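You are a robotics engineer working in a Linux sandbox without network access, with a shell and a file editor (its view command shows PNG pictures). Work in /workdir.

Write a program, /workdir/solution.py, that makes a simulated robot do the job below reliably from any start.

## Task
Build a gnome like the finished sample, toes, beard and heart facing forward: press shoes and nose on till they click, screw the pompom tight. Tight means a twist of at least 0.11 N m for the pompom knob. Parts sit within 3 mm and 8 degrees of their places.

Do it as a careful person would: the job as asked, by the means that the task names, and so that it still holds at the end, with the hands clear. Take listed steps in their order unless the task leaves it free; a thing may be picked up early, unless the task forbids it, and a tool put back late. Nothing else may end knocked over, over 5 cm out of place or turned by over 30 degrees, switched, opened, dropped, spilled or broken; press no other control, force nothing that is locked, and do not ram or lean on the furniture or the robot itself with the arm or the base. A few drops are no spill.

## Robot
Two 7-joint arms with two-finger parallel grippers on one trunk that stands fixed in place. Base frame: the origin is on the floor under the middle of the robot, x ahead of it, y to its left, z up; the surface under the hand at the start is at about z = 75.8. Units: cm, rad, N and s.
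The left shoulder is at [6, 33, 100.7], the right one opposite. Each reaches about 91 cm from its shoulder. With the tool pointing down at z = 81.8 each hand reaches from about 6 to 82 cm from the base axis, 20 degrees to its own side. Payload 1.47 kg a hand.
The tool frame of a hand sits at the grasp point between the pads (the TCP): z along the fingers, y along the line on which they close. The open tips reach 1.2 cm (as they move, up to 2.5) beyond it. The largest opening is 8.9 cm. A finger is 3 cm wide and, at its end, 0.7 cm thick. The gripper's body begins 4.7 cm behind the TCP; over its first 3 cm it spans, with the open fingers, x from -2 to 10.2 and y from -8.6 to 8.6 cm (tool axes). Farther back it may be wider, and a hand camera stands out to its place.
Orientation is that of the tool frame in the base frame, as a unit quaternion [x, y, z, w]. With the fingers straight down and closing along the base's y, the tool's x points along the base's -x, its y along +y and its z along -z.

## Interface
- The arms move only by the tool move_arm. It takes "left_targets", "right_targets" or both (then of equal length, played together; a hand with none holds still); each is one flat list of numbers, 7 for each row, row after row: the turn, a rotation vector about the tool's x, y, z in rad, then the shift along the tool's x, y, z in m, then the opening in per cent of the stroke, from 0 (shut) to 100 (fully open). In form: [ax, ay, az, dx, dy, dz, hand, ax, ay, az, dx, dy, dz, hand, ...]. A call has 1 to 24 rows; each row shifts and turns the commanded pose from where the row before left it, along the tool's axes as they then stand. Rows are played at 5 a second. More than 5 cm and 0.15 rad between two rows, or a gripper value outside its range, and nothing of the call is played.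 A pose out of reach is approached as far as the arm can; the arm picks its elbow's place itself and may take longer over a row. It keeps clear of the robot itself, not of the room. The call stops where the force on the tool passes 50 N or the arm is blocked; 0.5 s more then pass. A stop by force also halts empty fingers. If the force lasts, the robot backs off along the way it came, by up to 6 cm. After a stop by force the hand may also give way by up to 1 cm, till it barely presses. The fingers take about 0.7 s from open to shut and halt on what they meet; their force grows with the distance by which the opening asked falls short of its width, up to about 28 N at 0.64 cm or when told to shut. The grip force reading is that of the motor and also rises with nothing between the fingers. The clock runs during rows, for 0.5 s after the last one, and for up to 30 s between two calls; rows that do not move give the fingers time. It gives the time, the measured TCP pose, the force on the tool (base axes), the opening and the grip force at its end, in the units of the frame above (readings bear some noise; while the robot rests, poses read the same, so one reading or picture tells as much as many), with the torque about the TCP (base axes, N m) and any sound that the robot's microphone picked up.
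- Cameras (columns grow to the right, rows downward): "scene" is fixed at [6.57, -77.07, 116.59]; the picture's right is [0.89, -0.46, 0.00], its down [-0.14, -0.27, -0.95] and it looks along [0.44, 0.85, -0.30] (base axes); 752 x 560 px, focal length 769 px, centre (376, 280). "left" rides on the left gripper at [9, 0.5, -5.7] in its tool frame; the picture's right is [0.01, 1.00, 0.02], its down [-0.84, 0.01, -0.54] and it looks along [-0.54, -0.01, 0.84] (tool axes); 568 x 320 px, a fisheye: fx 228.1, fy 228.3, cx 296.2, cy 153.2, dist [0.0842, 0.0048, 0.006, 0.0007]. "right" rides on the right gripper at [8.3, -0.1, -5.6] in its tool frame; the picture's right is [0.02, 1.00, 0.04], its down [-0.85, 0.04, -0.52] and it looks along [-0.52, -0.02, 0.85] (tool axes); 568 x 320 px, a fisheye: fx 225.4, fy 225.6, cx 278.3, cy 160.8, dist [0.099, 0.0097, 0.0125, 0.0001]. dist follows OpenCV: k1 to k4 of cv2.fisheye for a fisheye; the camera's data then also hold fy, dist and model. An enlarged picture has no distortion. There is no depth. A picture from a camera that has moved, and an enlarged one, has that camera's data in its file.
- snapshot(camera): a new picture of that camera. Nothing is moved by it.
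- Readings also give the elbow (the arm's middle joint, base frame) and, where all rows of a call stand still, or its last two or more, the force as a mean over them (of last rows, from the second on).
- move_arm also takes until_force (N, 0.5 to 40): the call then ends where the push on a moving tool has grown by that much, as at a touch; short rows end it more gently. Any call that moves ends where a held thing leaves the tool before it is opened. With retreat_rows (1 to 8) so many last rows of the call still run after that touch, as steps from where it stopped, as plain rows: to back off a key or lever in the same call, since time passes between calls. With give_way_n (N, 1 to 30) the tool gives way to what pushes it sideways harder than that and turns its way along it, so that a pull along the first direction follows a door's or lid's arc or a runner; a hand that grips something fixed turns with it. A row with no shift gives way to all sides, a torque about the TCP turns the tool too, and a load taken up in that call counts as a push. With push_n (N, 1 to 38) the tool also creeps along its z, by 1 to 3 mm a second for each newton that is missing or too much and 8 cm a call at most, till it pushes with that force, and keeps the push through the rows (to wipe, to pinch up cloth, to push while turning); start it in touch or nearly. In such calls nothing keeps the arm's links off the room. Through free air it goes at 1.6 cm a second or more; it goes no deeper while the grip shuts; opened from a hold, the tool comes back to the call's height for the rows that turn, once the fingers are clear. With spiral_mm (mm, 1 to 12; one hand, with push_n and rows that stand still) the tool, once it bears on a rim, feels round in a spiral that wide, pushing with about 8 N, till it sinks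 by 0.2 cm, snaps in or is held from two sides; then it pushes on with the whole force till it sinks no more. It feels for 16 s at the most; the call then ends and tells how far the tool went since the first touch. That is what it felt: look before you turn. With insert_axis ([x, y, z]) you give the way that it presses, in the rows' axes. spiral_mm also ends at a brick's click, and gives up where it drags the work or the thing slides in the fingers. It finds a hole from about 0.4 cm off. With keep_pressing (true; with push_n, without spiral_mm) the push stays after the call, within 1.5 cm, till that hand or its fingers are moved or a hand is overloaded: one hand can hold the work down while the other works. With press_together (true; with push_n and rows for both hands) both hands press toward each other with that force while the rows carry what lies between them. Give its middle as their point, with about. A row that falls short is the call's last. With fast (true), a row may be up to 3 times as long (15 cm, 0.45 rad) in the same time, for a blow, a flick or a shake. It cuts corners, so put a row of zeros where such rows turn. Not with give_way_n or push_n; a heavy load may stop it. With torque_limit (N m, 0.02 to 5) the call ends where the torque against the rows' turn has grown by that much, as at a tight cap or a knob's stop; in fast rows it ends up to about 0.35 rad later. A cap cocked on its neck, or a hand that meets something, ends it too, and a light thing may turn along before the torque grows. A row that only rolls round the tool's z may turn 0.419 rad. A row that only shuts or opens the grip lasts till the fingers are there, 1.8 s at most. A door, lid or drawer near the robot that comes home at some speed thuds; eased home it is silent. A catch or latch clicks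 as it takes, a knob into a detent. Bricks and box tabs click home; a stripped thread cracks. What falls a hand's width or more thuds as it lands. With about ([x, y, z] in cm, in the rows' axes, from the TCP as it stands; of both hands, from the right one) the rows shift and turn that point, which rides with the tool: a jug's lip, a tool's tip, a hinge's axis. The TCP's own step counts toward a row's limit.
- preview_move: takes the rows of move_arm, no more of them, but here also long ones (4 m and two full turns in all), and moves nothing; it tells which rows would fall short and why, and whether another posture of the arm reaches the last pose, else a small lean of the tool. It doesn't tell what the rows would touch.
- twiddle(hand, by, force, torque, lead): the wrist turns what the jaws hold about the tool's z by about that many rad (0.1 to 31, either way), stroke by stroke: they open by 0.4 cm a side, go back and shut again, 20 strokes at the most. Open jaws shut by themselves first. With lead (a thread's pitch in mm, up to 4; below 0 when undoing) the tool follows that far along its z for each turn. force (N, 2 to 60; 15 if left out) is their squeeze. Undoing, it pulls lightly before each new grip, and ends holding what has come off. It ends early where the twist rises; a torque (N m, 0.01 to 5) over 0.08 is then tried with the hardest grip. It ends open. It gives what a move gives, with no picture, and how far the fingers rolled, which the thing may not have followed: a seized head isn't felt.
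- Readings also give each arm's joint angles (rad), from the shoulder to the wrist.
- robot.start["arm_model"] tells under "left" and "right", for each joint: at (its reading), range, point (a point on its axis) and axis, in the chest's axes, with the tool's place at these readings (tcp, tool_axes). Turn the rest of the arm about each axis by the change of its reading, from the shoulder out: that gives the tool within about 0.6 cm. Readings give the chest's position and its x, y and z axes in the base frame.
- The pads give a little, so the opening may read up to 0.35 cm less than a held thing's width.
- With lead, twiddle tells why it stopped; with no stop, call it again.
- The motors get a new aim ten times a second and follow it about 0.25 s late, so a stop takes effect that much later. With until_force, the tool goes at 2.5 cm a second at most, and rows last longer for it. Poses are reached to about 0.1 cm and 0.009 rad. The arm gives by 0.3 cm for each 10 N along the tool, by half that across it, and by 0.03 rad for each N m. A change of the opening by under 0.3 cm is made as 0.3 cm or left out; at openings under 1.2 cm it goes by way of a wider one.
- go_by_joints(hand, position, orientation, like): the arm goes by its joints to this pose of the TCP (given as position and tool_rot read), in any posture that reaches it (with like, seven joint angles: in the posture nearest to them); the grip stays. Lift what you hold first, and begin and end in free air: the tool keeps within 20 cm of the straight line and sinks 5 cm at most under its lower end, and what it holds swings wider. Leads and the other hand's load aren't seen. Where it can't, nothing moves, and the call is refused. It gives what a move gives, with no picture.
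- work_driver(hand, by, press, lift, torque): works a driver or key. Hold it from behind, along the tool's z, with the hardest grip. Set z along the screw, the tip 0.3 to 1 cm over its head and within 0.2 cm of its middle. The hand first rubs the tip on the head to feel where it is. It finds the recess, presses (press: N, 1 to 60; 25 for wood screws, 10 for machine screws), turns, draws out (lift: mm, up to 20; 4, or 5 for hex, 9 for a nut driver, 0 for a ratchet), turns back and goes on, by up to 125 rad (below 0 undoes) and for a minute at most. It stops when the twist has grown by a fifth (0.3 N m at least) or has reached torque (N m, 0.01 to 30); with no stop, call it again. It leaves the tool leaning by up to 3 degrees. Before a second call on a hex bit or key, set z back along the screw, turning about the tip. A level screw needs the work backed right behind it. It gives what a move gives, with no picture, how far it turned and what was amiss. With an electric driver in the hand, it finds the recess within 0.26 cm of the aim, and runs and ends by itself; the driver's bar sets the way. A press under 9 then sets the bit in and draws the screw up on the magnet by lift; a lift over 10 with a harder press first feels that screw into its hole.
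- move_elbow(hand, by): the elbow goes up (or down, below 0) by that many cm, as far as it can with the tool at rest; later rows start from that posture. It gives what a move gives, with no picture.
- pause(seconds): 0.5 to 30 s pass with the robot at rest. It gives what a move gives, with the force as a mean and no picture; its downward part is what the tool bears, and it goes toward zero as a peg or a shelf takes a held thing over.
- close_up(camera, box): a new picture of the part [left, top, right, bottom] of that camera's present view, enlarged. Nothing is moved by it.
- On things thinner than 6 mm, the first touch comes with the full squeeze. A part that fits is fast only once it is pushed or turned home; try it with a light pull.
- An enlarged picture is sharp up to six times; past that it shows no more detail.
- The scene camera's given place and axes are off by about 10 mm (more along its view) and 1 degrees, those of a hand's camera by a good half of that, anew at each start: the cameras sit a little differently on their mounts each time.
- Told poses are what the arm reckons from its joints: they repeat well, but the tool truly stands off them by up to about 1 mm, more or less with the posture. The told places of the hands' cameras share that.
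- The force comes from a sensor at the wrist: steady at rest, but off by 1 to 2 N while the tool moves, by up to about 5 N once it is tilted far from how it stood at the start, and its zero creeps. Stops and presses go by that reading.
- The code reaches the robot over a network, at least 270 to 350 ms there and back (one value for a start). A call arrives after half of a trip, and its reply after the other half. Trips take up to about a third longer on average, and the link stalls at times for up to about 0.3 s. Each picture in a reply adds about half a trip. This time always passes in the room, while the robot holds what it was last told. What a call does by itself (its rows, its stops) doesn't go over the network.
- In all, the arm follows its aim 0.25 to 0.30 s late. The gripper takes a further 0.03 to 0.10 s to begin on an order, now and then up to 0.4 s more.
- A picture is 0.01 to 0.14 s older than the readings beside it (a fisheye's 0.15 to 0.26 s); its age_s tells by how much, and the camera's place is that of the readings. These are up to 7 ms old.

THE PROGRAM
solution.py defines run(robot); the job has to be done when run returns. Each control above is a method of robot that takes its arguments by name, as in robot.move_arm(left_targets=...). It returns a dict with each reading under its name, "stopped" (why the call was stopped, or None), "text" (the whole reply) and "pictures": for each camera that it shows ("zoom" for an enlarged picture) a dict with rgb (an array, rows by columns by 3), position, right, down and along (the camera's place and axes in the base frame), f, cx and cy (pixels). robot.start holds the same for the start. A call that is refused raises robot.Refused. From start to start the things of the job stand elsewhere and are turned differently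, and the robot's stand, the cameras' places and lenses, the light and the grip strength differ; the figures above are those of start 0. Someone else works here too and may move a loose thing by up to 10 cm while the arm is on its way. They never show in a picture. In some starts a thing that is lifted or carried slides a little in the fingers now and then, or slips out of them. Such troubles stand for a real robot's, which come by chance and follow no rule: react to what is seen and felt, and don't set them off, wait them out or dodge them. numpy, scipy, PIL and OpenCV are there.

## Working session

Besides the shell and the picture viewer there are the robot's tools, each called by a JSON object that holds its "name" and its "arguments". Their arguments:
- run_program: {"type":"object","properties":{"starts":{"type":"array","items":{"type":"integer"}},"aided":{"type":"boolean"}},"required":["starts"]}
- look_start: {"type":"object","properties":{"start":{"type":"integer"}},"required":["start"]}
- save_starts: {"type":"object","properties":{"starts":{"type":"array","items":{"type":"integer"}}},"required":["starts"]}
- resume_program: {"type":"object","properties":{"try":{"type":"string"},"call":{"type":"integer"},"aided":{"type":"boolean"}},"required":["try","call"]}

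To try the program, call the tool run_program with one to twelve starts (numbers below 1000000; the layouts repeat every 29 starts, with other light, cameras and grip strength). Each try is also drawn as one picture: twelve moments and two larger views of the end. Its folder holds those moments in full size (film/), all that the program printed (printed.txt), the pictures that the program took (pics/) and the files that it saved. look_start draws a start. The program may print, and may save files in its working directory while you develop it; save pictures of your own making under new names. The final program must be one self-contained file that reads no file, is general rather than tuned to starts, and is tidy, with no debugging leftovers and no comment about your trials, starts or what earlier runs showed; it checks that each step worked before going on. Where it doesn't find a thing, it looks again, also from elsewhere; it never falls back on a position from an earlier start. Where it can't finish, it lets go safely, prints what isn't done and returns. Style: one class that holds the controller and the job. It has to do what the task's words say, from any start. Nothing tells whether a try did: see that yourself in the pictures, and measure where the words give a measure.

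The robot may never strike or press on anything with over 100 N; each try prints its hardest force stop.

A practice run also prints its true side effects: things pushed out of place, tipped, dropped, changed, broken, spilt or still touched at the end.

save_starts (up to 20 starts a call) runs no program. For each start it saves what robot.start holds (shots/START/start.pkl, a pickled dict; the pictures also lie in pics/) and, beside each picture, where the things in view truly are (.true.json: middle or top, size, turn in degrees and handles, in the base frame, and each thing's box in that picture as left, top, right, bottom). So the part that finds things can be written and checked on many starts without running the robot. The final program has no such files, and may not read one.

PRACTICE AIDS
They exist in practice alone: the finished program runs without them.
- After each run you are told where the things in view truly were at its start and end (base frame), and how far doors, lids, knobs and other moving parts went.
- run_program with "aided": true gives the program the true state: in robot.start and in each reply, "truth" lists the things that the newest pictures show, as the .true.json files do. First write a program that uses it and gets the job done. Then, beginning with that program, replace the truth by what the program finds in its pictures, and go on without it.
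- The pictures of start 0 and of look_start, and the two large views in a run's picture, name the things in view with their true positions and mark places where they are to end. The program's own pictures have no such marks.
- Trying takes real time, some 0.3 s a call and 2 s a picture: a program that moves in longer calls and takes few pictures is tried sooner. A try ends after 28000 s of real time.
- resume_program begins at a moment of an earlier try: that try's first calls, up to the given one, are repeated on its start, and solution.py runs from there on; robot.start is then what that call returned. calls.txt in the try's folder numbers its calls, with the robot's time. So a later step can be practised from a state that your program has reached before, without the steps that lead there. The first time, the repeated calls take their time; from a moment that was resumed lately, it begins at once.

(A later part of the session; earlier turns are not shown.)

```bash
cd /workdir/dev; sed -n 1,460p job.py
```

```text
LEVER = np.array([55, 55, 35, 45, 25, 28, 12])
TOUR = [(-20, 36, -45, 30, 0), (-22, 12, 35, 42, 0), (-11, 2, 100, 10, 10), (-13, 12, 165, 0, 0),
        (8, 10, 180, 5, -15), (8, 34, 200, 8, 15), (-14, 38, 190, 0, 0), (-8, 28, 265, 22, -10)]
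THINGS = ("base", "sample", "hat", "body", "beard", "heart", "pompom", "nose", "shoe1", "shoe2", "stand")
CLICKING = {"shoe1", "shoe2", "nose"}
FEELING = [yawed(137.5 * k) @ (0.095 * k ** 0.5, 0, 0) for k in range(14)]
SPARE = 1.8
BORNE = 0.6
TIGHT, TIGHT_ENOUGH = 0.18, 0.14
OFF_HEART = backed(4.5)
Reach = namedtuple("Reach", "cost hand grasp pose way joints before", defaults=[None] * 4)

def cheapest(reaches):
    return min(reaches, key=lambda reach: reach.cost, default=None)

def holds(grasps, hands=HANDS):
    return [Reach(grasp.cost, hand, grasp) for hand in hands for grasp in grasps]

def host(name):
    return "beard" if name == "nose" else "base"

class Trouble(Exception):
    """A step did not go as planned."""

class OutOfReach(Trouble):
    """An arm did not get to where it was sent."""

class Refusal(Trouble):
    """The robot refused a call."""

class GnomeBuilder:
    def __init__(self, robot):
        self.robot, self.state = robot, robot.start
        self.arm = {hand: read_arm(robot.start, hand) for hand in HANDS}
        self.aim = {hand: self.tool(hand) for hand in HANDS}
        self.exit = dict(self.aim)
        self.opening = dict.fromkeys(HANDS, FULL)
        self.lens = {hand: robot.start["pictures"][hand] for hand in HANDS}
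        self.mount = {hand: inverse(self.tool(hand)) @ told_pose(self.lens[hand]) for hand in HANDS}
        self.fix, self.edge = {}, {}
        self.table = self.floor = TABLE
        self.parent = dict.fromkeys(THINGS)
        self.local = dict.fromkeys(THINGS, NOWHERE)
        self.clutter, self.bench, self.watcher = np.zeros((0, 3)), None, None
        self.faults, self.surveyed = Counter(), False
        self.swell, self.clicks, self.clicked, self.done = {}, 0, set(), set()

    # ---- what is where

    def tool(self, hand):
        return frame(self.state[hand + "_position"], Rotation.from_quat(self.state[hand + "_tool_rot"]).as_matrix())

    def joints(self, hand):
        return np.array(self.state[hand + "_joint angles"])

    def width(self, hand):
        return self.state[hand + "_grip_width"]

    def force(self, hand):
        return np.array(self.state[hand + "_contact_force"])

    def twist(self, hand):
        return -self.tool(hand)[:3, 2] @ self.state[hand + "_ft_torque"]

    def pads(self, hand):
        """The tool's frame, moved to where the fingers hold things."""
        return self.tool(hand) @ frame((0, 0, fingertip(self.width(hand)) - 0.8))

    def pose(self, name):
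        if name is None or name in HANDS:
            return self.tool(name) if name else np.eye(4)
        return self.pose(self.parent[name]) @ self.local[name]

    def attach(self, name, parent, pose=None):
        self.local[name] = inverse(self.pose(parent)) @ (self.pose(name) if pose is None else pose)
        self.parent[name] = parent

    def missing(self):
        return [name for name in THINGS if kind(name) in LOOKS and self.parent[name] is None and np.allclose(self.local[name], NOWHERE)]

    def family(self, name):
        """The thing and all that rides on it."""
        return [name] + [member for child in THINGS if self.parent[child] == name for member in self.family(child)]

    def load(self, hand):
        return self.family(hand)[1:]

    def others(self, *names):
        return [thing for thing in THINGS if not any(thing in self.family(name) for name in names)]

    def pieces(self, names, origin=None):
        back = inverse(self.pose(origin))
        return [moved(piece, back @ self.pose(name)) for name in names for piece in SHAPES[kind(name)]]

    def solids(self, names):
        return self.pieces(names) + [moved(piece, self.pose(name)) for name in names for piece in BULK.get(name, [])]

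    def surface(self, names, origin=None):
        back = inverse(self.pose(origin))
        return np.vstack([np.zeros((0, 3))] + [carry(back @ self.pose(name), SKINS[kind(name)]) for name in names])

    def obstacles(self, *without):
        return cKDTree(np.vstack([self.clutter, self.surface(self.others(*without))]))

    def seat(self, name):
        return self.pose(host(name)) @ SEATS[name]

    def seated(self, name):
        """The right pose for the part that is nearest to its present one."""
        off, period = inverse(self.seat(name)) @ self.pose(name), 360 / SYMMETRY[kind(name)]
        return self.seat(name) @ frame(rotation=yawed(yaw_of(off) if period < 90 else period * round(yaw_of(off) / period)))

    def height(self, name):
        """How far the part is short of its seat."""
        return (inverse(self.seat(name)) @ self.pose(name))[2, 3]

    def holding(self, name, pose):
        """The tool pose that brings the held part to that pose."""
        return pose @ inverse(self.local[name])

    # ---- moving

    def call(self, control, **arguments):
        try:
            self.state = getattr(self.robot, control)(**arguments)
        except self.robot.Refused as refusal:
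            raise Refusal(refusal)
        self.clicks += "snap" in str(self.state.get("heard"))
        return self.state["stopped"]

    def check_grips(self):
        for hand in HANDS:
            if self.load(hand) and (self.width(hand) < 0.25 or "(%s hand): the held thing left" % hand in str(self.state["stopped"])):
                name = self.load(hand)[0]
                self.attach(name, None, NOWHERE)
                raise Trouble("the %s slipped out" % kind(name))

    def play(self, hand, rows, goal, rest=1, **options):
        """Plays rows that lead to the goal; tells whether a limit among the options ended them."""
        rows, stopped = [[*row, 100 * self.opening[hand] / FULL] for row in rows + [[0] * 6] * rest], None
        while rows and not stopped:
            stopped = self.call("move_arm", **{hand + "_targets": np.ravel(rows[:24]).tolist()}, **options)
            del rows[:24]
        short = np.linalg.norm((goal - self.tool(hand))[:3, 3]) > 0.8 + 0.15 * np.linalg.norm(self.force(hand))
        self.aim[hand] = self.tool(hand) if stopped or short or "push_n" in options else goal
        if stopped:
            self.aim[OTHER[hand]] = self.tool(OTHER[hand])
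        self.check_grips()
        if (stopped or short) and not options:
            raise Trouble(stopped) if stopped else OutOfReach("the %s arm falls short" % hand)
        return bool(stopped or short)

    def move(self, hand, goal, step=2.5, **options):
        """A straight move of the tool."""
        begin = self.aim[hand]
        shift, twist = (goal - begin)[:3, 3] @ begin[:3, :3], turn_of(begin[:3, :3].T @ goal[:3, :3])
        count = int(np.ceil(max(np.linalg.norm(shift) / step, np.linalg.norm(twist) / 0.12, 1e-6)))
        return self.play(hand, [[*twist / count, *shift / count / 100 @ turn(twist * k / count)] for k in range(count)], goal, **options)

    def settle(self, hand, goal):
        """Moves to the goal and works off what the joints fall short by, at the held part if there is one."""
        point = self.local[self.load(hand)[0]][:3, 3] if self.load(hand) else np.zeros(3)
        self.glide(hand, goal)
        for _ in range(3):
            miss = carry(goal, point) - carry(self.tool(hand), point)
            if np.linalg.norm(miss) < 0.06:
                break
            self.move(hand, shifted(self.aim[hand], 0.7 * miss))

    def glide(self, hand, goal):
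        """A straight move that gives up when the hand keeps meeting something."""
        if all(self.move(hand, goal, step=1, rest=0, until_force=limit) for limit in (8, 8, 11, 15)):
            raise Trouble("something is in the %s hand's way" % hand)

    def feed(self, hand, goal, limit, step=0.2):
        """Steps toward the goal till the push reaches the limit or a click is heard; gives the push."""
        begin, zero, clicks = self.aim[hand], self.force(hand), self.clicks
        way = (goal - begin)[:3, 3]
        for share in np.linspace(0, 1, 2 + int(np.linalg.norm(way) / step))[1:]:
            self.move(hand, shifted(begin, share * way), rest=0)
            push = (zero - self.force(hand)) @ unit(way)
            if push > limit or self.clicks > clicks:
                break
        return push

    def ease(self, hand):
        """Stops pushing."""
        self.move(hand, frame(self.tool(hand)[:3, 3], self.aim[hand][:3, :3]))

    def grip(self, hand, opening):
        self.opening[hand] = min(opening, FULL)
        self.play(hand, [], self.aim[hand])
        return self.width(hand)

    def posed(self, hand, joints):
        """The tool's poses in these postures, with the hand (7) and the arm as rough balls."""
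        tools, points, axes = forward(self.arm[hand], joints)
        return tools, np.concatenate([place_balls(tools, ROUGH_HAND), arm_balls(tools, points, axes, self.arm[hand].side)], 1)

    def body_gap(self, hand, balls):
        """The least gap from the posed arm to the other arm, and from its hand to its own upper arm."""
        neighbour = self.posed(OTHER[hand], self.joints(OTHER[hand]))[1][0]
        return np.minimum(ball_gap(balls, neighbour), ball_gap(balls[:, :7], balls[:, 19:]))

    def clearance(self, hand, joints, tree):
        """The least gap between the arm, with what it holds, and all else, in each posture."""
        tools, balls = self.posed(hand, joints)
        load = thinned(self.surface(self.load(hand), hand), 1.0)
        fine = np.vstack([*hand_balls(round(self.width(hand), 1)), np.c_[load, np.full(len(load), 0.3)]])
        return np.minimum(room(np.concatenate([place_balls(tools, fine), balls[:, 7:19]], 1), tree, self.floor), self.body_gap(hand, balls))

    def clear_to(self, hand, goal):
        """Whether the short straight way to the goal is free and within reach."""
        (joints,), (reached,) = solve_joints(self.arm[hand], goal[None], [self.joints(hand)], 12)
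        gaps = self.clearance(hand, np.linspace(self.joints(hand), joints, 4), self.obstacles(hand))
        return reached and comfort(self.arm[hand], joints) > 0.03 and gaps.min() > min(gaps[0] - 0.2, 1.2)

    def route(self, hand, goal):
        """Joint-space way points to the goal posture that keep clear of everything."""
        arm, here, tree = self.arm[hand], self.joints(hand), self.obstacles(hand)
        ends = np.minimum(self.clearance(hand, np.array([here, goal]), tree) - 0.3, 2.5)

        def clear(way):
            path = np.vstack([np.linspace(a, b, 2 + int(np.abs((b - a) * LEVER).sum() / 2.5)) for a, b in zip(way, way[1:])])
            gone = np.cumsum(np.r_[0, np.abs(np.diff(path, axis=0) * LEVER).sum(1)])
            need = np.minimum(np.minimum(ends[0] + 0.05 * gone, ends[1] + 0.05 * (gone[-1] - gone)), 2.5)
            return all((self.clearance(hand, path[::skip], tree) >= need[::skip]).all() for skip in (6, 1))

        back = np.array([0, -1, 0, 0, 0, 0, 0])
        ways = [[]]
        for lift in (0.1, 0.2, 0.35, 0.5):
            ways += [[(here + goal) / 2 + lift * back], [here + lift * back, goal + lift * back]]
        chance = np.random.default_rng(0)
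        ways += [[end + chance.uniform(0, 0.5) * back + chance.normal(0, 0.2, 7) for end in (here, goal)] for _ in range(300)]
        low = np.maximum(arm.low + 0.1, [-9, -1.05, -9, -9, -9, -9, -9])
        for vias in ways:
            way = [here, *[np.clip(via, low, arm.high - 0.1) for via in vias], goal]
            if clear(way):
                return way
        raise Trouble("no clear way for the %s arm" % hand)

    def travel(self, hand, goal, posture=None):
        """Goes through free air to the goal, in a posture like the given one."""
        arm, self.watcher = self.arm[hand], None
        (posture,), (reached,) = posture_for(arm, goal[None]) if posture is None else solve_joints(arm, goal[None], [posture], 15)
        if not reached:
            raise Trouble("out of the %s arm's reach" % hand)
        way = self.route(hand, posture)
        hops = [q for a, b in zip(way, way[1:]) for q in np.linspace(a, b, 2 + int(np.abs((b - a) * LEVER).sum() / 90))[1:]]
        for pose, joints in zip([*forward(arm, np.array(hops))[0][:-1], goal], hops):
            try:
                self.hop(hand, pose, joints)
            finally:
                self.exit[hand] = self.aim[hand]

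    def hop(self, hand, pose, joints):
        """One leg of a route; where the robot will not go by its joints, the hand feels its way along the same line."""
        try:
            stopped = self.call("go_by_joints", hand=hand, position=pose[:3, 3].tolist(), like=joints.tolist(),
                                orientation=Rotation.from_matrix(pose[:3, :3]).as_quat().tolist())
        except Refusal:
            for via in [*forward(self.arm[hand], np.linspace(self.joints(hand), joints, 5)[1:-1])[0], pose]:
                self.glide(hand, via)
            return
        self.aim[hand] = self.tool(hand) if stopped else pose
        self.check_grips()
        if stopped:
            raise Trouble(stopped)

    def withdraw(self, hand):
        """Takes the hand back to free air the way it came."""
        try:
            if not np.allclose(self.aim[hand], self.exit[hand]):
                self.move(hand, self.exit[hand], step=1.2, rest=0)
        except OutOfReach:
            self.exit[hand] = self.aim[hand]

    def park(self, hand):
        side = self.arm[hand].side
        rest = frame([30, 44 * side, self.table + 36], pointing(-90 * side))
        self.withdraw(hand)
        if np.linalg.norm(self.tool(hand) - rest) > 2:
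            self.travel(hand, rest)

    # ---- looking

    def blockers(self, hand):
        """What of the robot may hide something from the hand's camera."""
        other = OTHER[hand]
        links = map(ball_blocker, self.posed(other, self.joints(other))[1][0, 7:20])
        return [*hand_blockers(self.tool(hand), self.width(hand))[6:], *hand_blockers(self.tool(other), self.width(other)), *links]

    def picture(self, hand, middle, half):
        """An enlarged picture of a square of the hand camera's view."""
        shot = self.robot.close_up(camera=hand, box=np.r_[middle - half, middle + half].tolist())["pictures"]["zoom"]
        pose = told_pose(shot) @ self.fix.get(hand, np.eye(4))
        return View(shot["rgb"], pose, shot["f"], np.array([shot["cx"], shot["cy"]]) - 0.5, self.blockers(hand))

    def look(self, hand, points, margin):
        """An enlarged picture that holds the points with that margin, as far as the lens sees."""
        lens, camera = self.lens[hand], self.tool(hand) @ self.mount[hand] @ self.fix[hand]
        local = carry(inverse(camera), points)
        angle = np.arctan2(np.hypot(local[:, 0], local[:, 1]), local[:, 2])
        bent = angle * np.polyval([*lens["dist"][::-1], 1], angle ** 2)
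        pixels = unit(local[:, :2]) * bent[:, None] * lens["f"] + [lens["cx"], lens["cy"]]
        pad, size = lens["f"] * margin / np.linalg.norm(local, axis=1, keepdims=True), np.array(lens["rgb"].shape[1::-1])
        low, high = np.clip((pixels - pad).min(0), 0, size), np.clip((pixels + pad).max(0), 0, size)
        half = np.clip((high - low).max() / 2, 35, 150)
        return self.picture(hand, np.clip((low + high) / 2, half, size - half), half)

    def look_twice(self, hand, name):
        """Pictures of the thing from either side of where the hand is, as far as there is room."""
        middle, points, views = self.aim[hand], self.surface(self.family(name)), []
        depth = carry(inverse(middle), points)[:, 2]
        points = points[depth > min(-2, np.median(depth))]
        for stand in [stand if self.clear_to(hand, stand) else middle for stand in (middle @ frame((0, -3, 0)), middle @ frame((0, 3, 0)))]:
            self.move(hand, stand)
            views.append(self.look(hand, points, 1.5))
        self.move(hand, middle, rest=0)
        return views

    def look_together(self, hand, points, margin):
        """The hand's picture of the points, and the other hand's if it is watching."""
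        views = [self.look(hand, points, margin)]
        if self.watcher is not None:
            view = self.look(OTHER[hand], points, margin)
            views.append(view._replace(pose=shifted(view.pose, self.watcher)))
        return views

    def watch(self, hand, names, points, headings, elevation=40):
        """Takes the empty hand to where it sees these points of the things, if it can along one of the headings."""
        covers, tools, costs = self.solids(self.others(*names)) + self.blockers(hand)[8:], [], []
        for heading, slant, distance in product(range(0, 360, 20), (65, 50, 35, 15), (22, 30, 40)):
            eye, rotation = points.mean(0) - distance * pointing(heading, slant)[:, 2], pointing(heading, slant - 42)
            aside = min(abs((heading - wanted + 180) % 360 - 180) for wanted in headings)
            tools.append(frame(eye - rotation @ self.mount[hand][:3, 3], rotation))
            costs.append(8 * hidden(eye, points, covers).mean() + aside / 25 + abs(90 - slant - elevation) / 25 + distance / 25)
        awkward, joints = self.run_cost(hand, np.array(tools), np.array(tools), FULL, self.obstacles())
        balls = self.posed(hand, joints)[1]
        costs = costs + awkward + 4 * penalty(self.body_gap(hand, balls) - 6, 5) + 4 * penalty(room(balls[:, :19], self.obstacles(), self.table) - 1, 4)
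        if costs.min() == np.inf:
            raise Trouble("the %s hand gets no sight of the %s" % (hand, kind(names[0])))
        self.grip(hand, FULL)
        self.travel(hand, tools[costs.argmin()], joints[costs.argmin()])
        self.move(hand, self.aim[hand], rest=0)

    def post_watcher(self, name):
        """Has the free hand watch the held part from the side, with its camera placed against the part."""
        holder = self.parent[name]
        hand, pads = OTHER[holder], self.pads(holder)
        across = yaw_of(pads @ frame(rotation=yawed(90)))
        self.watch(hand, [name], carry(self.pose(name), np.outer([-0.5, -0.3, 0, 0.5, SKINS[kind(name)][:, 2].max()], UP)), [across, across + 180], 30)
        fit = self.refine(name, [self.look(hand, self.surface(self.family(name)), 1.5)], [0.04] * 3 + [0.2] * 3 + [0.01], pads)
        if fit.support > 0.6:
            self.watcher = (pads - fit.pose @ inverse(self.pose(name)) @ pads)[:3, 3]

    def covered(self, views, name):
        """The views with all else as what may hide the thing."""
        others = self.solids(self.others(name, *self.missing())) + [moved(piece, self.pose("heart")) for piece in BULK["heart"]]
        return [view._replace(covers=view.covers + others) for view in views]

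    def refine(self, name, views, spread, about, swell=0.0, guesses=()):
        """Fits the thing to the views near where it is thought to be; if it is not there, farther off and near the guesses."""
        shape, views = self.pieces(self.family(name), name), self.covered(views, name)
        best, guesses = fit_pose(shape, self.pose(name), views, spread, about, swell), chain([self.pose(name)], guesses)
        while best.support < 0.8 and (guess := next(guesses, None)) is not None:
            fit = fit_pose(shape, guess, views, np.r_[2.5 * np.array(spread[:6]), spread[6]], about, swell)
            best = fit if fit.support > best.support + 0.07 else best
        return best

    def turned_round(self, name, views):
        """Yields the likeliest pose of a part that may have turned on its seat."""
        if self.parent[name] == "base" and SYMMETRY[kind(name)] < 3:
            shape, views = self.pieces(self.family(name), name), self.covered(views, name)
            yield max((self.seat(name) @ frame(rotation=yawed(yaw)) for yaw in range(0, 360, 6)),
                      key=lambda pose: evidence(views, [moved(piece, pose) for piece in shape]))

    def measure(self, name, views):
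        """Places the thing anew by the views; one that they hardly show stays as it is."""
        turning = 0.001 if SYMMETRY[kind(name)] > 2 else 0.03 if name == "base" else 0.08
        leaning = 0.02 if self.parent[name] in HANDS or name == "heart" else 0.003
        if name == "base":
            self.attach(name, None, frame(self.pose(name)[:3, 3], yawed(yaw_of(self.pose(name)))))
        about = self.pose(name) if self.parent[name] else frame(self.surface([name]).mean(0))
        fit = self.refine(name, views, [leaning, leaning, turning, 0.3, 0.3, 0.15, 0.01], about, guesses=self.turned_round(name, views))
        if fit.length < 3:
            return
        if fit.support < 0.55:
            raise Trouble("the %s is not where it was" % kind(name))
        self.attach(name, self.parent[name], fit.pose)

    def glance(self, hand):
        """Makes sure, from where the hand is, that nobody has moved one of the tall things since the last survey."""
        for name in () if self.surveyed else ("base", "body", "hat"):
            if self.parent[name] is None:
                view = self.look(hand, self.surface(self.family(name)), 1.5)
                fit = self.refine(name, [view], [0.002] * 3 + [0.2] * 3 + [0.01], self.pose(name))
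                if fit.length > 12 and fit.support < 0.35:
                    raise Trouble("the %s is not where it was" % name)

    def check_hold(self, name, fresh=False, views=()):
        """Finds how the part sits in the fingers: a fresh grip centres and turns it, later it may slide between the pads."""
        hand, points = self.parent[name], self.surface(self.family(name))
        about, spread = self.pads(hand), [0.015, 0.04, 0.04, 0.12, 0.02, 0.12, 0.002]
        drops = np.arange(0.7, 0.6 * (points[:, 2].max() - about[2, 3]) + 1.2, 0.7)
        if fresh:
            about[:3, :3] = yawed(yaw_of(about @ frame(rotation=yawed(90))) - 90)
            spread, drops, self.swell[name] = [0.01, 0.01, 0.1, 0.03, 0.1, 0.03, 0.03], [], 0.0
        fit = self.refine(name, [*self.look_together(hand, points, 1.2), *views], spread, about, self.swell[name],
                          [shifted(self.pose(name), -drop * UP) for drop in drops])
        if fit.support < 0.45:
            raise Trouble("the %s is not in the hand as it should be" % kind(name))
        self.attach(name, hand, fit.pose)
        self.swell[name] = fit.swell

    def sight(self, name):
        """Places the held part and the mouth of its seat against each other by close pictures of both."""
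        mouth = self.seat(name) @ frame((0, 0, ENTRIES[kind(name)]))
        views = self.look_together(self.parent[name], mouth[None, :3, 3], 2.2)
        self.check_hold(name, views=views)
        fit = self.refine(host(name), views, [0.001, 0.001, 0.001, 0.08, 0.08, 0.03, 0.01], mouth)
        if fit.support > 0.6:
            self.attach(host(name), self.parent[host(name)], fit.pose)

    def overlook(self, hand, x, y, heading, slant, roll):
        """A wide picture from high up, looking `slant` degrees from straight down; from nearer by if x is out of reach."""
        arm, lens = self.arm[hand], self.lens[hand]
        rotation = pointing(arm.side * heading, slant - 32, arm.side * roll)
        tool = frame([x, arm.side * y, self.table + 40] - rotation @ self.mount[hand][:3, 3], rotation)
        tools = np.array([shifted(tool, (-back, 0, 0)) for back in (0, 4, -4, 8, -8, 12, 16, 20)])
        joints, reached = posture_for(arm, tools)
        easy = reached & (comfort(arm, joints) > 0.1) & (self.body_gap(hand, self.posed(hand, joints)[1]) > 3)
        self.travel(hand, tools[easy.argmax()])
        self.move(hand, self.aim[hand], rest=0)
        return self.picture(hand, np.array([lens["cx"], lens["cy"]]), 140)

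    def tour(self, hand, ahead):
        """Pictures of the hand's half of the table; its first tour also calibrates its camera."""
        self.grip(hand, FULL)
        if hand not in self.edge:
            self.edge[hand] = np.clip(mat_edge(self.overlook(hand, 40, 15, 20, 40, 0), self.table), 52, 80)
        views = [self.overlook(hand, self.edge[hand] + ahead + x, *rest) for x, *rest in TOUR]
        self.park(hand)
        if hand not in self.fix:
            self.fix[hand], mat = calibrate(views, self.table)
            self.table = np.median(mat[:, 2]) - MAT
            views = [view._replace(pose=view.pose @ self.fix[hand]) for view in views]
        return views

    def identify(self, name, views):
        """Seeks a missing thing in the views."""
        look, shape, views, found = LOOKS[kind(name)], self.pieces(self.family(name), name), self.covered(views, name), []
        for rest in RESTS.get(name, [np.eye(4)]):
            for score, point in blobs(views, look.patches, self.table + carry(rest, look.mark)[2])[:3]:
                if score > max([look.merit] + [merit for merit, _ in found]):
                    fit = recognise(views, name, shape, rest, point)
                    found.append((score * fit.support ** 3, fit.pose))
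        merit, pose = max(found, key=lambda entry: entry[0], default=(0, None))
        if merit > look.merit:
            self.attach(name, None, pose)
```

```bash
cd /workdir/dev; sed -n 461,905p job.py
```

```text
    def survey(self):
        """Looks the table over, again and again from elsewhere till every thing is found."""
        for hand in HANDS:
            self.park(hand)
        self.floor, views = self.table + 25, []
        for ahead in (0, 6, -8):
            views += [view for hand in HANDS for view in self.tour(hand, ahead)]
            for name in self.others("stand", *self.missing(), *self.done):
                try:
                    self.measure(name, facing(views, self.pose(name)[:3, 3])[:5])
                except Trouble:
                    self.attach(name, None, NOWHERE)
            for name in self.missing():
                self.identify(name, views)
            if not self.missing():
                break
        self.floor = self.table
        if set(self.missing()) - {"sample"}:
            raise Trouble("cannot find: " + ", ".join(self.missing()))
        if self.parent["beard"] is None and self.pose("beard")[2, 3] > self.table + 6:
            self.attach("stand", None, self.pose("beard"))
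        if self.bench is None:
            self.bench = ConvexHull([self.pose(name)[:2, 3] for name in self.others("sample")]).equations
        self.clutter, self.surveyed = carve(views, self.solids(THINGS), self.table, self.spots(2)[:, :2]), True

    # ---- planning

    def run_cost(self, hand, lows, highs, opening, tree):
        """How awkward the straight run between each pair of tool poses is, and the posture to begin it in."""
        arm, cost = self.arm[hand], np.full(len(lows), np.inf)
        upper, reached = posture_for(arm, highs)
        lower, also = solve_joints(arm, lows, upper, 12)
        easy = np.minimum(comfort(arm, upper), comfort(arm, lower))
        keep = np.flatnonzero(reached & also & (easy > 0.05) & (np.abs(upper - lower).max(1) < 1.0))
        if len(keep):
            body, fingers = hand_balls(round(opening, 1))
            gaps = []
            for share in (0, 0.2, 0.6, 1):
                tools, balls = self.posed(hand, lower[keep] + share * (upper - lower)[keep])
                tools[:, :3] = (lows + share * (highs - lows))[keep, :3]
                gaps.append([room(place_balls(tools, fingers), tree, self.table - 0.6), room(place_balls(tools, body), tree, self.table),
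                             room(balls[:, 7:19], tree, self.table), self.body_gap(hand, balls)])
            finger, body, link, own = np.min(gaps, 0)
            passing = np.min([self.body_gap(hand, self.posed(hand, joints)[1]) for joints in np.linspace(self.joints(hand), upper[keep], 7)[3:]], 0)
            cost[keep] = (penalty(finger + 0.1, 1.2) + 3 * penalty(body - 0.3, 2.5) + 2 * penalty(link + 0.3, 3) + penalty(own, 4)
                          + 2 * penalty(easy[keep] - 0.05, 0.4) + 0.02 * np.abs(upper[keep, 6]) + 0.15 * np.maximum(10 - passing, 0))
        return cost, upper

    def extend(self, reaches, poses, way, tree, spare=SPARE):
        """Goes on from each reach, in the same grasp, to the best of the part's poses; `way` leads from there to free air."""
        found = []
        for hand, width in sorted({(reach.hand, reach.grasp.width) for reach in reaches}):
            group = [reach for reach in reaches if (reach.hand, reach.grasp.width) == (hand, width)]
            lows = np.concatenate([poses @ reach.grasp.tool for reach in group])
            costs, postures = self.run_cost(hand, lows, way(lows), width + spare, tree)
            for reach, cost, joints in zip(group, costs.reshape(len(group), -1), postures.reshape(len(group), -1, 7)):
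                k = cost.argmin()
                if cost[k] < np.inf:
                    found.append(Reach(reach.cost + cost[k], hand, reach.grasp, poses[k], way, joints[k], reach))
        return found

    def to_rest(self, name, reaches, pose):
        """Extends the reaches to the part lying in that pose."""
        rise = {"body": 6.5, "hat": 7.5, "beard": 7.0}.get(name, 5.5)
        return self.extend(reaches, alike(name, pose), lambda tools: shifted(tools, rise * UP) @ frame((0, 0, -2)), self.obstacles(name))

    def to_seat(self, name, reaches):
        """Extends the reaches to the part's seat on the base."""
        way = raised(max(ENTRIES[kind(name)] + 2.2, 3.4 if name == "pompom" else 6.0))
        tree = self.obstacles(name)
        gives = self.extend(reaches, alike(name, self.seat(name)), way, tree, 0.2)
        return [give for give in gives if name != "heart" or self.extend([give], give.pose[None], OFF_HEART, tree, 0.8)]

    def takes(self, name, grasps, hands=HANDS):
        """The ways to take up the part; one that is already on its seat is taken there."""
        return holds(grasps, hands) if self.parent[name] else self.to_rest(name, holds(grasps, hands), self.pose(name))

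    def spots(self, spacing):
        """Places on the table among those where the parts lay."""
        grid = GRID[::round(spacing / CELL), ::round(spacing / CELL)].reshape(-1, 2)
        grid = grid[(grid @ self.bench[:, :2].T + self.bench[:, 2]).max(1) < 0]
        return np.c_[grid, np.full(len(grid), self.table)]

    def rests(self, name):
        """Poses in which the part can be set down, each with a cost."""
        if name == "beard":
            return [(abs(yaw) / 60, self.pose("stand") @ frame(rotation=yawed(yaw))) for yaw in range(-90, 91, 15)]
        if name == "base":
            return [(0, frame((*self.pose(name)[:2, 3], self.table), yawed(yaw_of(self.pose(name)))))]
        tree, spots, rests = self.obstacles(name), self.spots(2), []
        rest = RESTS.get(name, [np.eye(4)])[0]
        rest = shifted(rest, -carry(rest, SKINS[kind(name)]).mean(0) * [1, 1, 0])
        space = np.minimum(tree.query(spots + UP)[0], 9) - 0.01 * np.linalg.norm(spots - self.pose(name)[:3, 3], axis=1)
        for _ in range(6):
            spot = spots[space.argmax()]
            space[np.linalg.norm(spots - spot, axis=1) < 9] = -9
            for yaw in range(0, 360, 360 if SYMMETRY[kind(name)] > 2 else 45):
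                pose = frame(spot, yawed(yaw)) @ rest
                rests.append((3 * penalty(tree.query(carry(pose, SKINS[kind(name)]))[0].min() - 1, 3), pose))
        return [(cost, pose) for cost, pose in rests if cost < np.inf]

    def plan_rest(self, name, takes):
        """Where to set the part down, if possible so that it can go to its seat from there."""
        if name == "nose":
            holder = cheapest(self.takes("beard", NOSE_GRASPS))
            gives = holds(GRASPS[name], [OTHER[holder.hand]] if holder else HANDS)
        elif "nose" in set(self.family(name)) - self.clicked:
            gives = holds(SQUEEZING_GRASPS)
        else:
            gives = self.to_seat(name, holds(GRASPS[kind(name)])) if name in SEATS else []
        plans = []
        for cost, pose in self.rests(name):
            put = cheapest(self.to_rest(name, takes, pose))
            if put:
                onward = cheapest(self.to_rest(name, gives, pose))
                cost += onward.cost - 0.02 * self.arm[onward.hand].side * pose[1, 3] if onward else 20
                plans.append(put._replace(cost=cost + put.cost))
        if not plans:
            raise Trouble("no hand can move the %s" % kind(name))
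        return cheapest(plans)

    def seat_cost(self, name):
        """How awkward the part's seat is to get at; the hat covers the rod, so the pompom's seat counts with it."""
        give = cheapest(self.to_seat(name, holds(GRASPS[kind(name)])))
        return (give.cost if give else np.inf) + (self.seat_cost("pompom") if name == "hat" else 0)

    def plan_base(self, name):
        """A place close by for the base from which the part's seat is within reach."""
        home, tree, places = self.pose("base"), self.obstacles("base"), []
        for distance, heading, yaw in product((2.5, 4.2, 7), range(90, 271, 45), (0,) if SYMMETRY[kind(name)] > 2 else (0, 20, -20)):
            pose = shifted(home, yawed(heading) @ (distance, 0, 0)) @ frame(rotation=yawed(yaw))
            self.attach("base", None, pose)
            cost = penalty(tree.query(self.surface(["base"]))[0].min() - 0.5, 2) + (distance / 4) ** 3 / 2 + abs(yaw) / 40
            places.append((cost + self.seat_cost(name) if cost < np.inf else cost, pose))
        self.attach("base", None, home)
        cost, pose = min(places, key=lambda place: place[0])
        put = cheapest(self.to_rest("base", self.takes("base", ROD_GRASPS), pose))
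        if cost == np.inf or not put:
            raise Trouble("no hand reaches the seat of the %s" % kind(name))
        return put

    def plan_meeting(self):
        """How one hand holds up the beard and the other brings the nose to it; None for both if they cannot."""
        tree, best = self.obstacles("beard", "nose"), (np.inf, None, None)
        for holder, presser in OTHER.items():
            pairs = []
            for take, fetch, spin in product(self.takes("beard", NOSE_GRASPS, [holder]), self.takes("nose", GRASPS["nose"], [presser]), (0, 180)):
                nose = SEATS["nose"] @ frame(rotation=yawed(spin))
                first = place_balls(take.grasp.tool[None], np.vstack(hand_balls(take.grasp.width)))
                second = place_balls((nose @ fetch.grasp.tool)[None], np.vstack(hand_balls(fetch.grasp.width)))
                pairs.append((take.cost + fetch.cost + 2 * penalty(ball_gap(first, second)[0] - 0.4, 2) + spin / 900, take, fetch, nose))
            if not pairs:
                continue
            cost, take, fetch, nose = min(pairs, key=lambda pair: pair[0])
            places = np.array([frame(spot + height * UP, yawed(yaw - 90 * self.arm[holder].side) @ turn([0, -rad(pitch), 0]))
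                               for spot, height, yaw, pitch in product(self.spots(6), (9, 15, 22, 29), range(-50, 51, 25), (20, 45))])
            places = places[tree.query(places[:, :3, 3])[0] > 8]
            holding, first = self.run_cost(holder, places @ take.grasp.tool, shifted(places @ take.grasp.tool, 2 * UP), take.grasp.width, tree)
            pressing, second = self.run_cost(presser, places @ nose @ fetch.grasp.tool, places @ frame((6, 0, 0)) @ nose @ fetch.grasp.tool, fetch.grasp.width, tree)
            costs = cost + holding + pressing + 0.04 * (places[:, 2, 3] - self.table) - 0.5 * places[:, 2, 0]
            balls = self.posed(holder, first)[1]
            costs += penalty(ball_gap(balls[:, 7:], self.posed(presser, second)[1][:, 7:]) - 3, 6)
            if fetch.joints is not None:
                swept = np.vstack(self.posed(presser, np.linspace(self.joints(presser), fetch.joints, 7)[3:])[1])
                costs += 2 * penalty(ball_gap(balls, swept) - 5, 6)
            k = costs.argmin()
            if costs[k] < best[0]:
                best = (costs[k], Reach(0, holder, take.grasp, places[k], raised(0), first[k], take),
                        Reach(0, presser, fetch.grasp, places[k] @ nose, raised(6, places[k, :3, 0]), second[k], fetch))
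        return best[1:]

    # ---- handling

    def grasp(self, name, take):
        """Looks at the part from close by and takes hold of it."""
        hand, grasp = take.hand, take.grasp
        spare = 0.8 if self.parent[name] else SPARE
        self.attach(name, self.parent[name], min(alike(name, self.pose(name)), key=lambda pose: np.abs(pose - take.pose).sum()))
        self.grip(hand, grasp.width + spare)
        self.travel(hand, self.leaving(name, take.way)(take.pose @ grasp.tool), take.joints)
        self.measure(name, self.look_twice(hand, name))
        goal = self.pose(name) @ grasp.tool
        self.exit[hand] = self.leaving(name, take.way)(goal)
        self.withdraw(hand)
        self.glide(hand, shifted(goal, 0.6 * unit((self.aim[hand] - goal)[:3, 3])))
        if room(place_balls(goal[None], hand_balls(grasp.width)[1]), cKDTree(np.zeros((1, 3))), self.table)[0] < 0.1:
            self.settle(hand, shifted(goal, 0.25 * UP))
            self.feed(hand, shifted(goal, -0.15 * UP), 1.2, 0.1)
        else:
            self.settle(hand, goal)
        if abs(self.grip(hand, 0) - grasp.width) > min(0.5, grasp.width / 2):
            self.grip(hand, grasp.width + spare)
            raise Trouble("missed the %s" % kind(name))
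        self.attach(name, hand)
        self.exit[hand] = take.way(self.aim[hand]) if spare < SPARE else shifted(self.aim[hand], 7 * UP)
        self.check_hold(name, fresh=True)

    def leaving(self, name, way):
        """The empty hand's way from the part to free air: the upright heart is in the way of fingers that rise."""
        return OFF_HEART if name == "heart" and self.parent[name] == "base" else way

    def release(self, name, parent, way):
        hand = self.parent[name]
        self.ease(hand)
        self.attach(name, parent)
        self.grip(hand, self.width(hand) + 0.8)
        self.exit[hand] = self.leaving(name, way)(self.aim[hand])
        self.withdraw(hand)

    def bring(self, name, give):
        """Takes up the part, unless it is held, and carries it to where it is lowered from."""
        if self.parent[name] != give.hand:
            self.grasp(name, give.before)
            self.glide(give.hand, self.exit[give.hand])
            self.glance(OTHER[give.hand])
        self.travel(give.hand, give.way(self.holding(name, give.pose)), give.joints)

    def set_down(self, name, put):
        """Brings the part to a resting place, by feel from higher up if it is unclear how it is held."""
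        self.bring(name, put)
        hand, above = put.hand, 1.8
        try:
            self.check_hold(name)
        except Trouble:
            above = 5.0
        goal = self.holding(name, put.pose)
        self.exit[hand] = shifted(goal, 5.5 * UP)
        self.withdraw(hand)
        for aside in FEELING if name == "beard" else FEELING[:1]:
            self.settle(hand, shifted(goal, 2 * aside + above * UP))
            self.feed(hand, shifted(goal, 2 * aside - 0.6 * UP), 2.5, 0.25)
            if self.tool(hand)[2, 3] < goal[2, 3] + 0.7:
                return self.release(name, None, put.way)
        self.release(name, None, put.way)
        raise Trouble("the %s does not lie as it should" % kind(name))

    def insert(self, name, give):
        """Starts the held part on its peg or rod, or in its hole, feeling round if it does not go."""
        hand, entry = give.hand, ENTRIES[kind(name)]
        self.check_hold(name)
        self.measure(host(name), self.look_twice(hand, host(name)))
        if name == "pompom":
            self.spin(hand, self.turn_left(hand) - 5.2)
        self.exit[hand] = give.way(self.holding(name, self.seated(name)))
        self.withdraw(hand)
        self.glide(hand, self.holding(name, self.seated(name) @ frame((entry + 0.8) * UP)))
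        for attempt, aside in enumerate(FEELING[:1] + FEELING):
            if attempt == (name != "heart") and not self.load(OTHER[hand]):
                self.post_watcher(name)
            self.sight(name)
            if np.linalg.norm(turn_of((self.local[name] @ give.grasp.tool)[:3, :3])[:2]) > 0.25:
                raise Trouble("the %s has tipped in the fingers" % kind(name))
            seat = self.seated(name)
            self.settle(hand, self.holding(name, seat @ frame(aside + (entry + 0.3) * UP)))
            self.feed(hand, shifted(self.aim[hand], -0.95 * seat[:3, 2]), 2.5)
            if self.height(name) < entry - 0.3:
                return
            self.move(hand, shifted(self.aim[hand], 0.8 * seat[:3, 2]))
        raise Trouble("the %s does not go on" % kind(name))

    def lower(self, name, give):
        """Slides the part down to its seat and lets it go; the hat just above it, so as not to turn the beard."""
        hand = give.hand
        if self.height(name) > 2:
            self.glide(hand, shifted(self.aim[hand], (0.7 - self.height(name)) * UP))
        self.square(name)
        self.feed(hand, shifted(self.aim[hand], ((0.25 if name == "hat" else -0.8) - self.height(name)) * UP), 8 if name == "heart" else 2)
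        if self.height(name) > 0.7:
            raise Trouble("the %s does not go down" % kind(name))
        self.release(name, "base", give.way)

    def square(self, name):
        """Turns the held part about its seat's axis till it faces forward."""
        if SYMMETRY[kind(name)] < 3:
            self.check_hold(name)
            pose, hand = self.pose(name), self.parent[name]
            self.move(hand, pose @ frame(rotation=yawed(yaw_of(inverse(pose) @ self.seated(name)))) @ inverse(pose) @ self.aim[hand])

    def press(self, name, give):
        """Presses the part onto its peg till it clicks: in the grip, and then harder with the shut fingertips."""
        hand, axis, clicks = give.hand, self.seat(name)[:3, 2], self.clicks
        borne = BORNE * self.state[OTHER[hand] + "_grasp_force"] if name == "nose" else 38
        self.square(name)
        self.feed(hand, shifted(self.aim[hand], -(self.height(name) + 1.1) * axis), min(borne - 3, 18))
        self.release(name, host(name), give.way)
        if self.clicks == clicks and name not in self.clicked:
            self.grip(hand, 0)
            touching = frame(carry(self.seat(name), (0, 0, 1.0)), self.aim[hand][:3, :3]) @ frame((0, 0, -1.15 - fingertip(0)))
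            self.settle(hand, shifted(touching, 0.5 * axis))
            self.feed(hand, shifted(self.aim[hand], -(1 + borne / 9) * axis), borne)
            self.withdraw(hand)
        if self.clicks > clicks:
            self.clicked.add(name)

    def squeeze(self):
        """Presses the nose home between the jaws, with the beard back on its stand."""
        take, clicks = cheapest(self.takes("beard", SQUEEZING_GRASPS)), self.clicks
        if not take:
            raise Trouble("no hand gets round the beard and the nose")
        self.grasp("beard", take)
        if self.clicks > clicks:
            self.clicked.add("nose")
        self.release("beard", None, take.way)
        self.clear_hands()

    def steady(self, hand):
        """Presses the base onto the table with the shut fingers, if the hand can get there; tells whether it does."""
        sweep = carry(self.tool(OTHER[hand]), lathe((12, -11), (12, -2)))
        tree = cKDTree(np.vstack([self.obstacles().data, sweep]))
        hold = cheapest(self.extend(holds(STEADYING_GRASPS, [hand]), alike("body", self.pose("base")), lambda tools: tools @ frame((0, 0, -6)), tree, 0))
        if hold:
            self.grip(hand, 0)
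            self.travel(hand, hold.way(hold.pose @ hold.grasp.tool), hold.joints)
            self.glide(hand, hold.pose @ hold.grasp.tool)
        return bool(hold) and self.bear_down(hand)

    def bear_down(self, hand):
        return self.feed(hand, shifted(self.aim[hand], -2.6 * UP), 17, 0.3) > 10

    def turn_left(self, hand):
        """How far the wrist can still turn clockwise."""
        return 2.8 + self.arm[hand].side * self.joints(hand)[6]

    def spin(self, hand, angle, **options):
        count = 1 + int(abs(angle) / 0.4)
        return self.play(hand, [[0, 0, angle / count, 0, 0, 0]] * count, self.aim[hand] @ frame(rotation=turn([0, 0, angle])), **options)

    def regrip(self, hand):
        """Lets go of the pompom, turns the wrist back and takes it again, centred on the rod and clear of the hat."""
        self.grip(hand, self.width(hand) + 1.4)
        self.spin(hand, self.turn_left(hand) - 5.5)
        self.settle(hand, frame((self.seat("pompom") @ GRASPS["pompom"][0].tool)[:3, 3], self.aim[hand][:3, :3]))
        if self.grip(hand, 0) < 2.5:
            self.grip(hand, 4)
            raise Trouble("the pompom is not on the rod")

    def screw(self, give, steadied):
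        """Screws the pompom down stroke by stroke, and tightens it till the wrist feels enough twist at rest."""
        hand, zero, push = give.hand, self.twist(give.hand), 3 if steadied else 8
        self.attach("pompom", "base")
        try:
            for _ in range(14):
                if self.turn_left(hand) < 2:
                    self.regrip(hand)
                if self.spin(hand, self.turn_left(hand) - 0.9, rest=0, push_n=push, torque_limit=0.08):
                    if steadied:
                        self.bear_down(OTHER[hand])
                    twists = [0]
                    while len(twists) < 13 and twists[-1] < TIGHT:
                        self.spin(hand, 0.07, rest=2, push_n=push)
                        twists.append(self.twist(hand) - zero)
                    if twists[-1] >= TIGHT or sorted(twists)[-3] > TIGHT_ENOUGH:
                        return
            raise Trouble("the pompom does not get tight")
        finally:
            self.grip(hand, self.width(hand) + 1.4)
            self.exit[hand] = give.way(self.aim[hand])
            self.withdraw(hand)

    def inspect(self, name):
        """Checks by pictures from two sides that the part sits right, and that those before it still do."""
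        holder, views = host(name), []
        self.attach(name, holder, self.seated(name))
        parts = [part for part in self.family(holder)[1:] if self.faults[part] < 3]
        telling = [part for part in parts if part not in ("body", "beard", "hat")] or [name]
        points = np.array([self.surface([part]).mean(0) for part in telling])
        hand = "left" if points[:, 1].mean() > 0 else "right"
        for aside in (-40, 40):
            self.watch(hand, telling, points, [yaw_of(self.pose(holder)) + 180 + aside], 50)
            views.append(self.look(hand, self.surface(self.family(holder)), 1.0))
        self.park(hand)
        self.measure(holder, views)
        for part in parts:
            self.done.discard(part)
            self.faults[part] += 1
            self.measure(part, views)
            off = inverse(self.seated(part)) @ self.pose(part)
            if np.linalg.norm(off[:3, 3]) < 0.3 and abs(yaw_of(off)) < 5:
                self.attach(part, host(part), self.seated(part) @ frame(rotation=off[:3, :3]))
                self.done.add(part)
                self.faults[part] -= 1

    def make_way(self, name):
        """Moves what keeps the part from its seat: what was stacked on it, the base, or the part itself."""
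        if self.parent[name]:
            if self.parent["hat"] is None or self.parent["pompom"]:
                raise Trouble("no hand gets at the %s" % kind(name))
            self.done.discard("hat")
            self.set_down("hat", self.plan_rest("hat", self.to_seat("hat", holds(GRASPS["hat"]))))
        elif name != "nose" and self.seat_cost(name) == np.inf:
            self.set_down("base", self.plan_base(name))
        else:
            self.set_down(name, self.plan_rest(name, self.takes(name, GRASPS[kind(name)] + SHIFTING_GRASPS.get(kind(name), []))))
        self.clear_hands()

    def install(self, name):
        """Fits one part, or makes way for it if no hand can bring it to its seat."""
        hold, give = self.plan_meeting() if name == "nose" else (None, cheapest(self.to_seat(name, self.takes(name, GRASPS[kind(name)]))))
        if not give or name == "hat" and self.seat_cost(name) == np.inf:
            return self.make_way(name)
        if hold:
            self.bring("beard", hold)
            self.check_hold("beard")
        if self.parent[name]:
            self.grasp(name, give)
        else:
            self.bring(name, give)
            self.insert(name, give)
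        if name == "pompom":
            self.screw(give, self.steady(OTHER[give.hand]))
        else:
            (self.press if name in CLICKING else self.lower)(name, give)
        self.clear_hands()
        if name == "nose" and name not in self.clicked:
            self.squeeze()
        if name in CLICKING - self.clicked:
            raise Trouble("the %s did not click" % kind(name))
        self.done.add(name)
        self.inspect(name)

    def clear_hands(self):
        """Sets down what the hands hold and parks them."""
        for hand in sorted(HANDS, key=lambda hand: ("beard" in self.load(hand), bool(self.load(hand)))):
            self.withdraw(hand)
            for name in self.load(hand)[:1]:
                self.set_down(name, self.plan_rest(name, holds([Grasp(inverse(self.local[name]), round(self.width(hand), 1), 0)], [hand])))
            self.park(hand)

    def build(self):
        tries, unsure = Counter(), True
        while (name := next((name for name in SEATS if name not in self.done), None)) and tries[name] < 8:
            tries[name] += 1
            try:
                self.surveyed = False
                if unsure:
                    self.clear_hands()
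                    self.survey()
                unsure = True
                self.install(name)
                unsure = False
            except Trouble as trouble:
                print("%s: %s" % (name, trouble))
        print("not done: " + ", ".join(name for name in SEATS if name not in self.done) if name else "the gnome is built")
```

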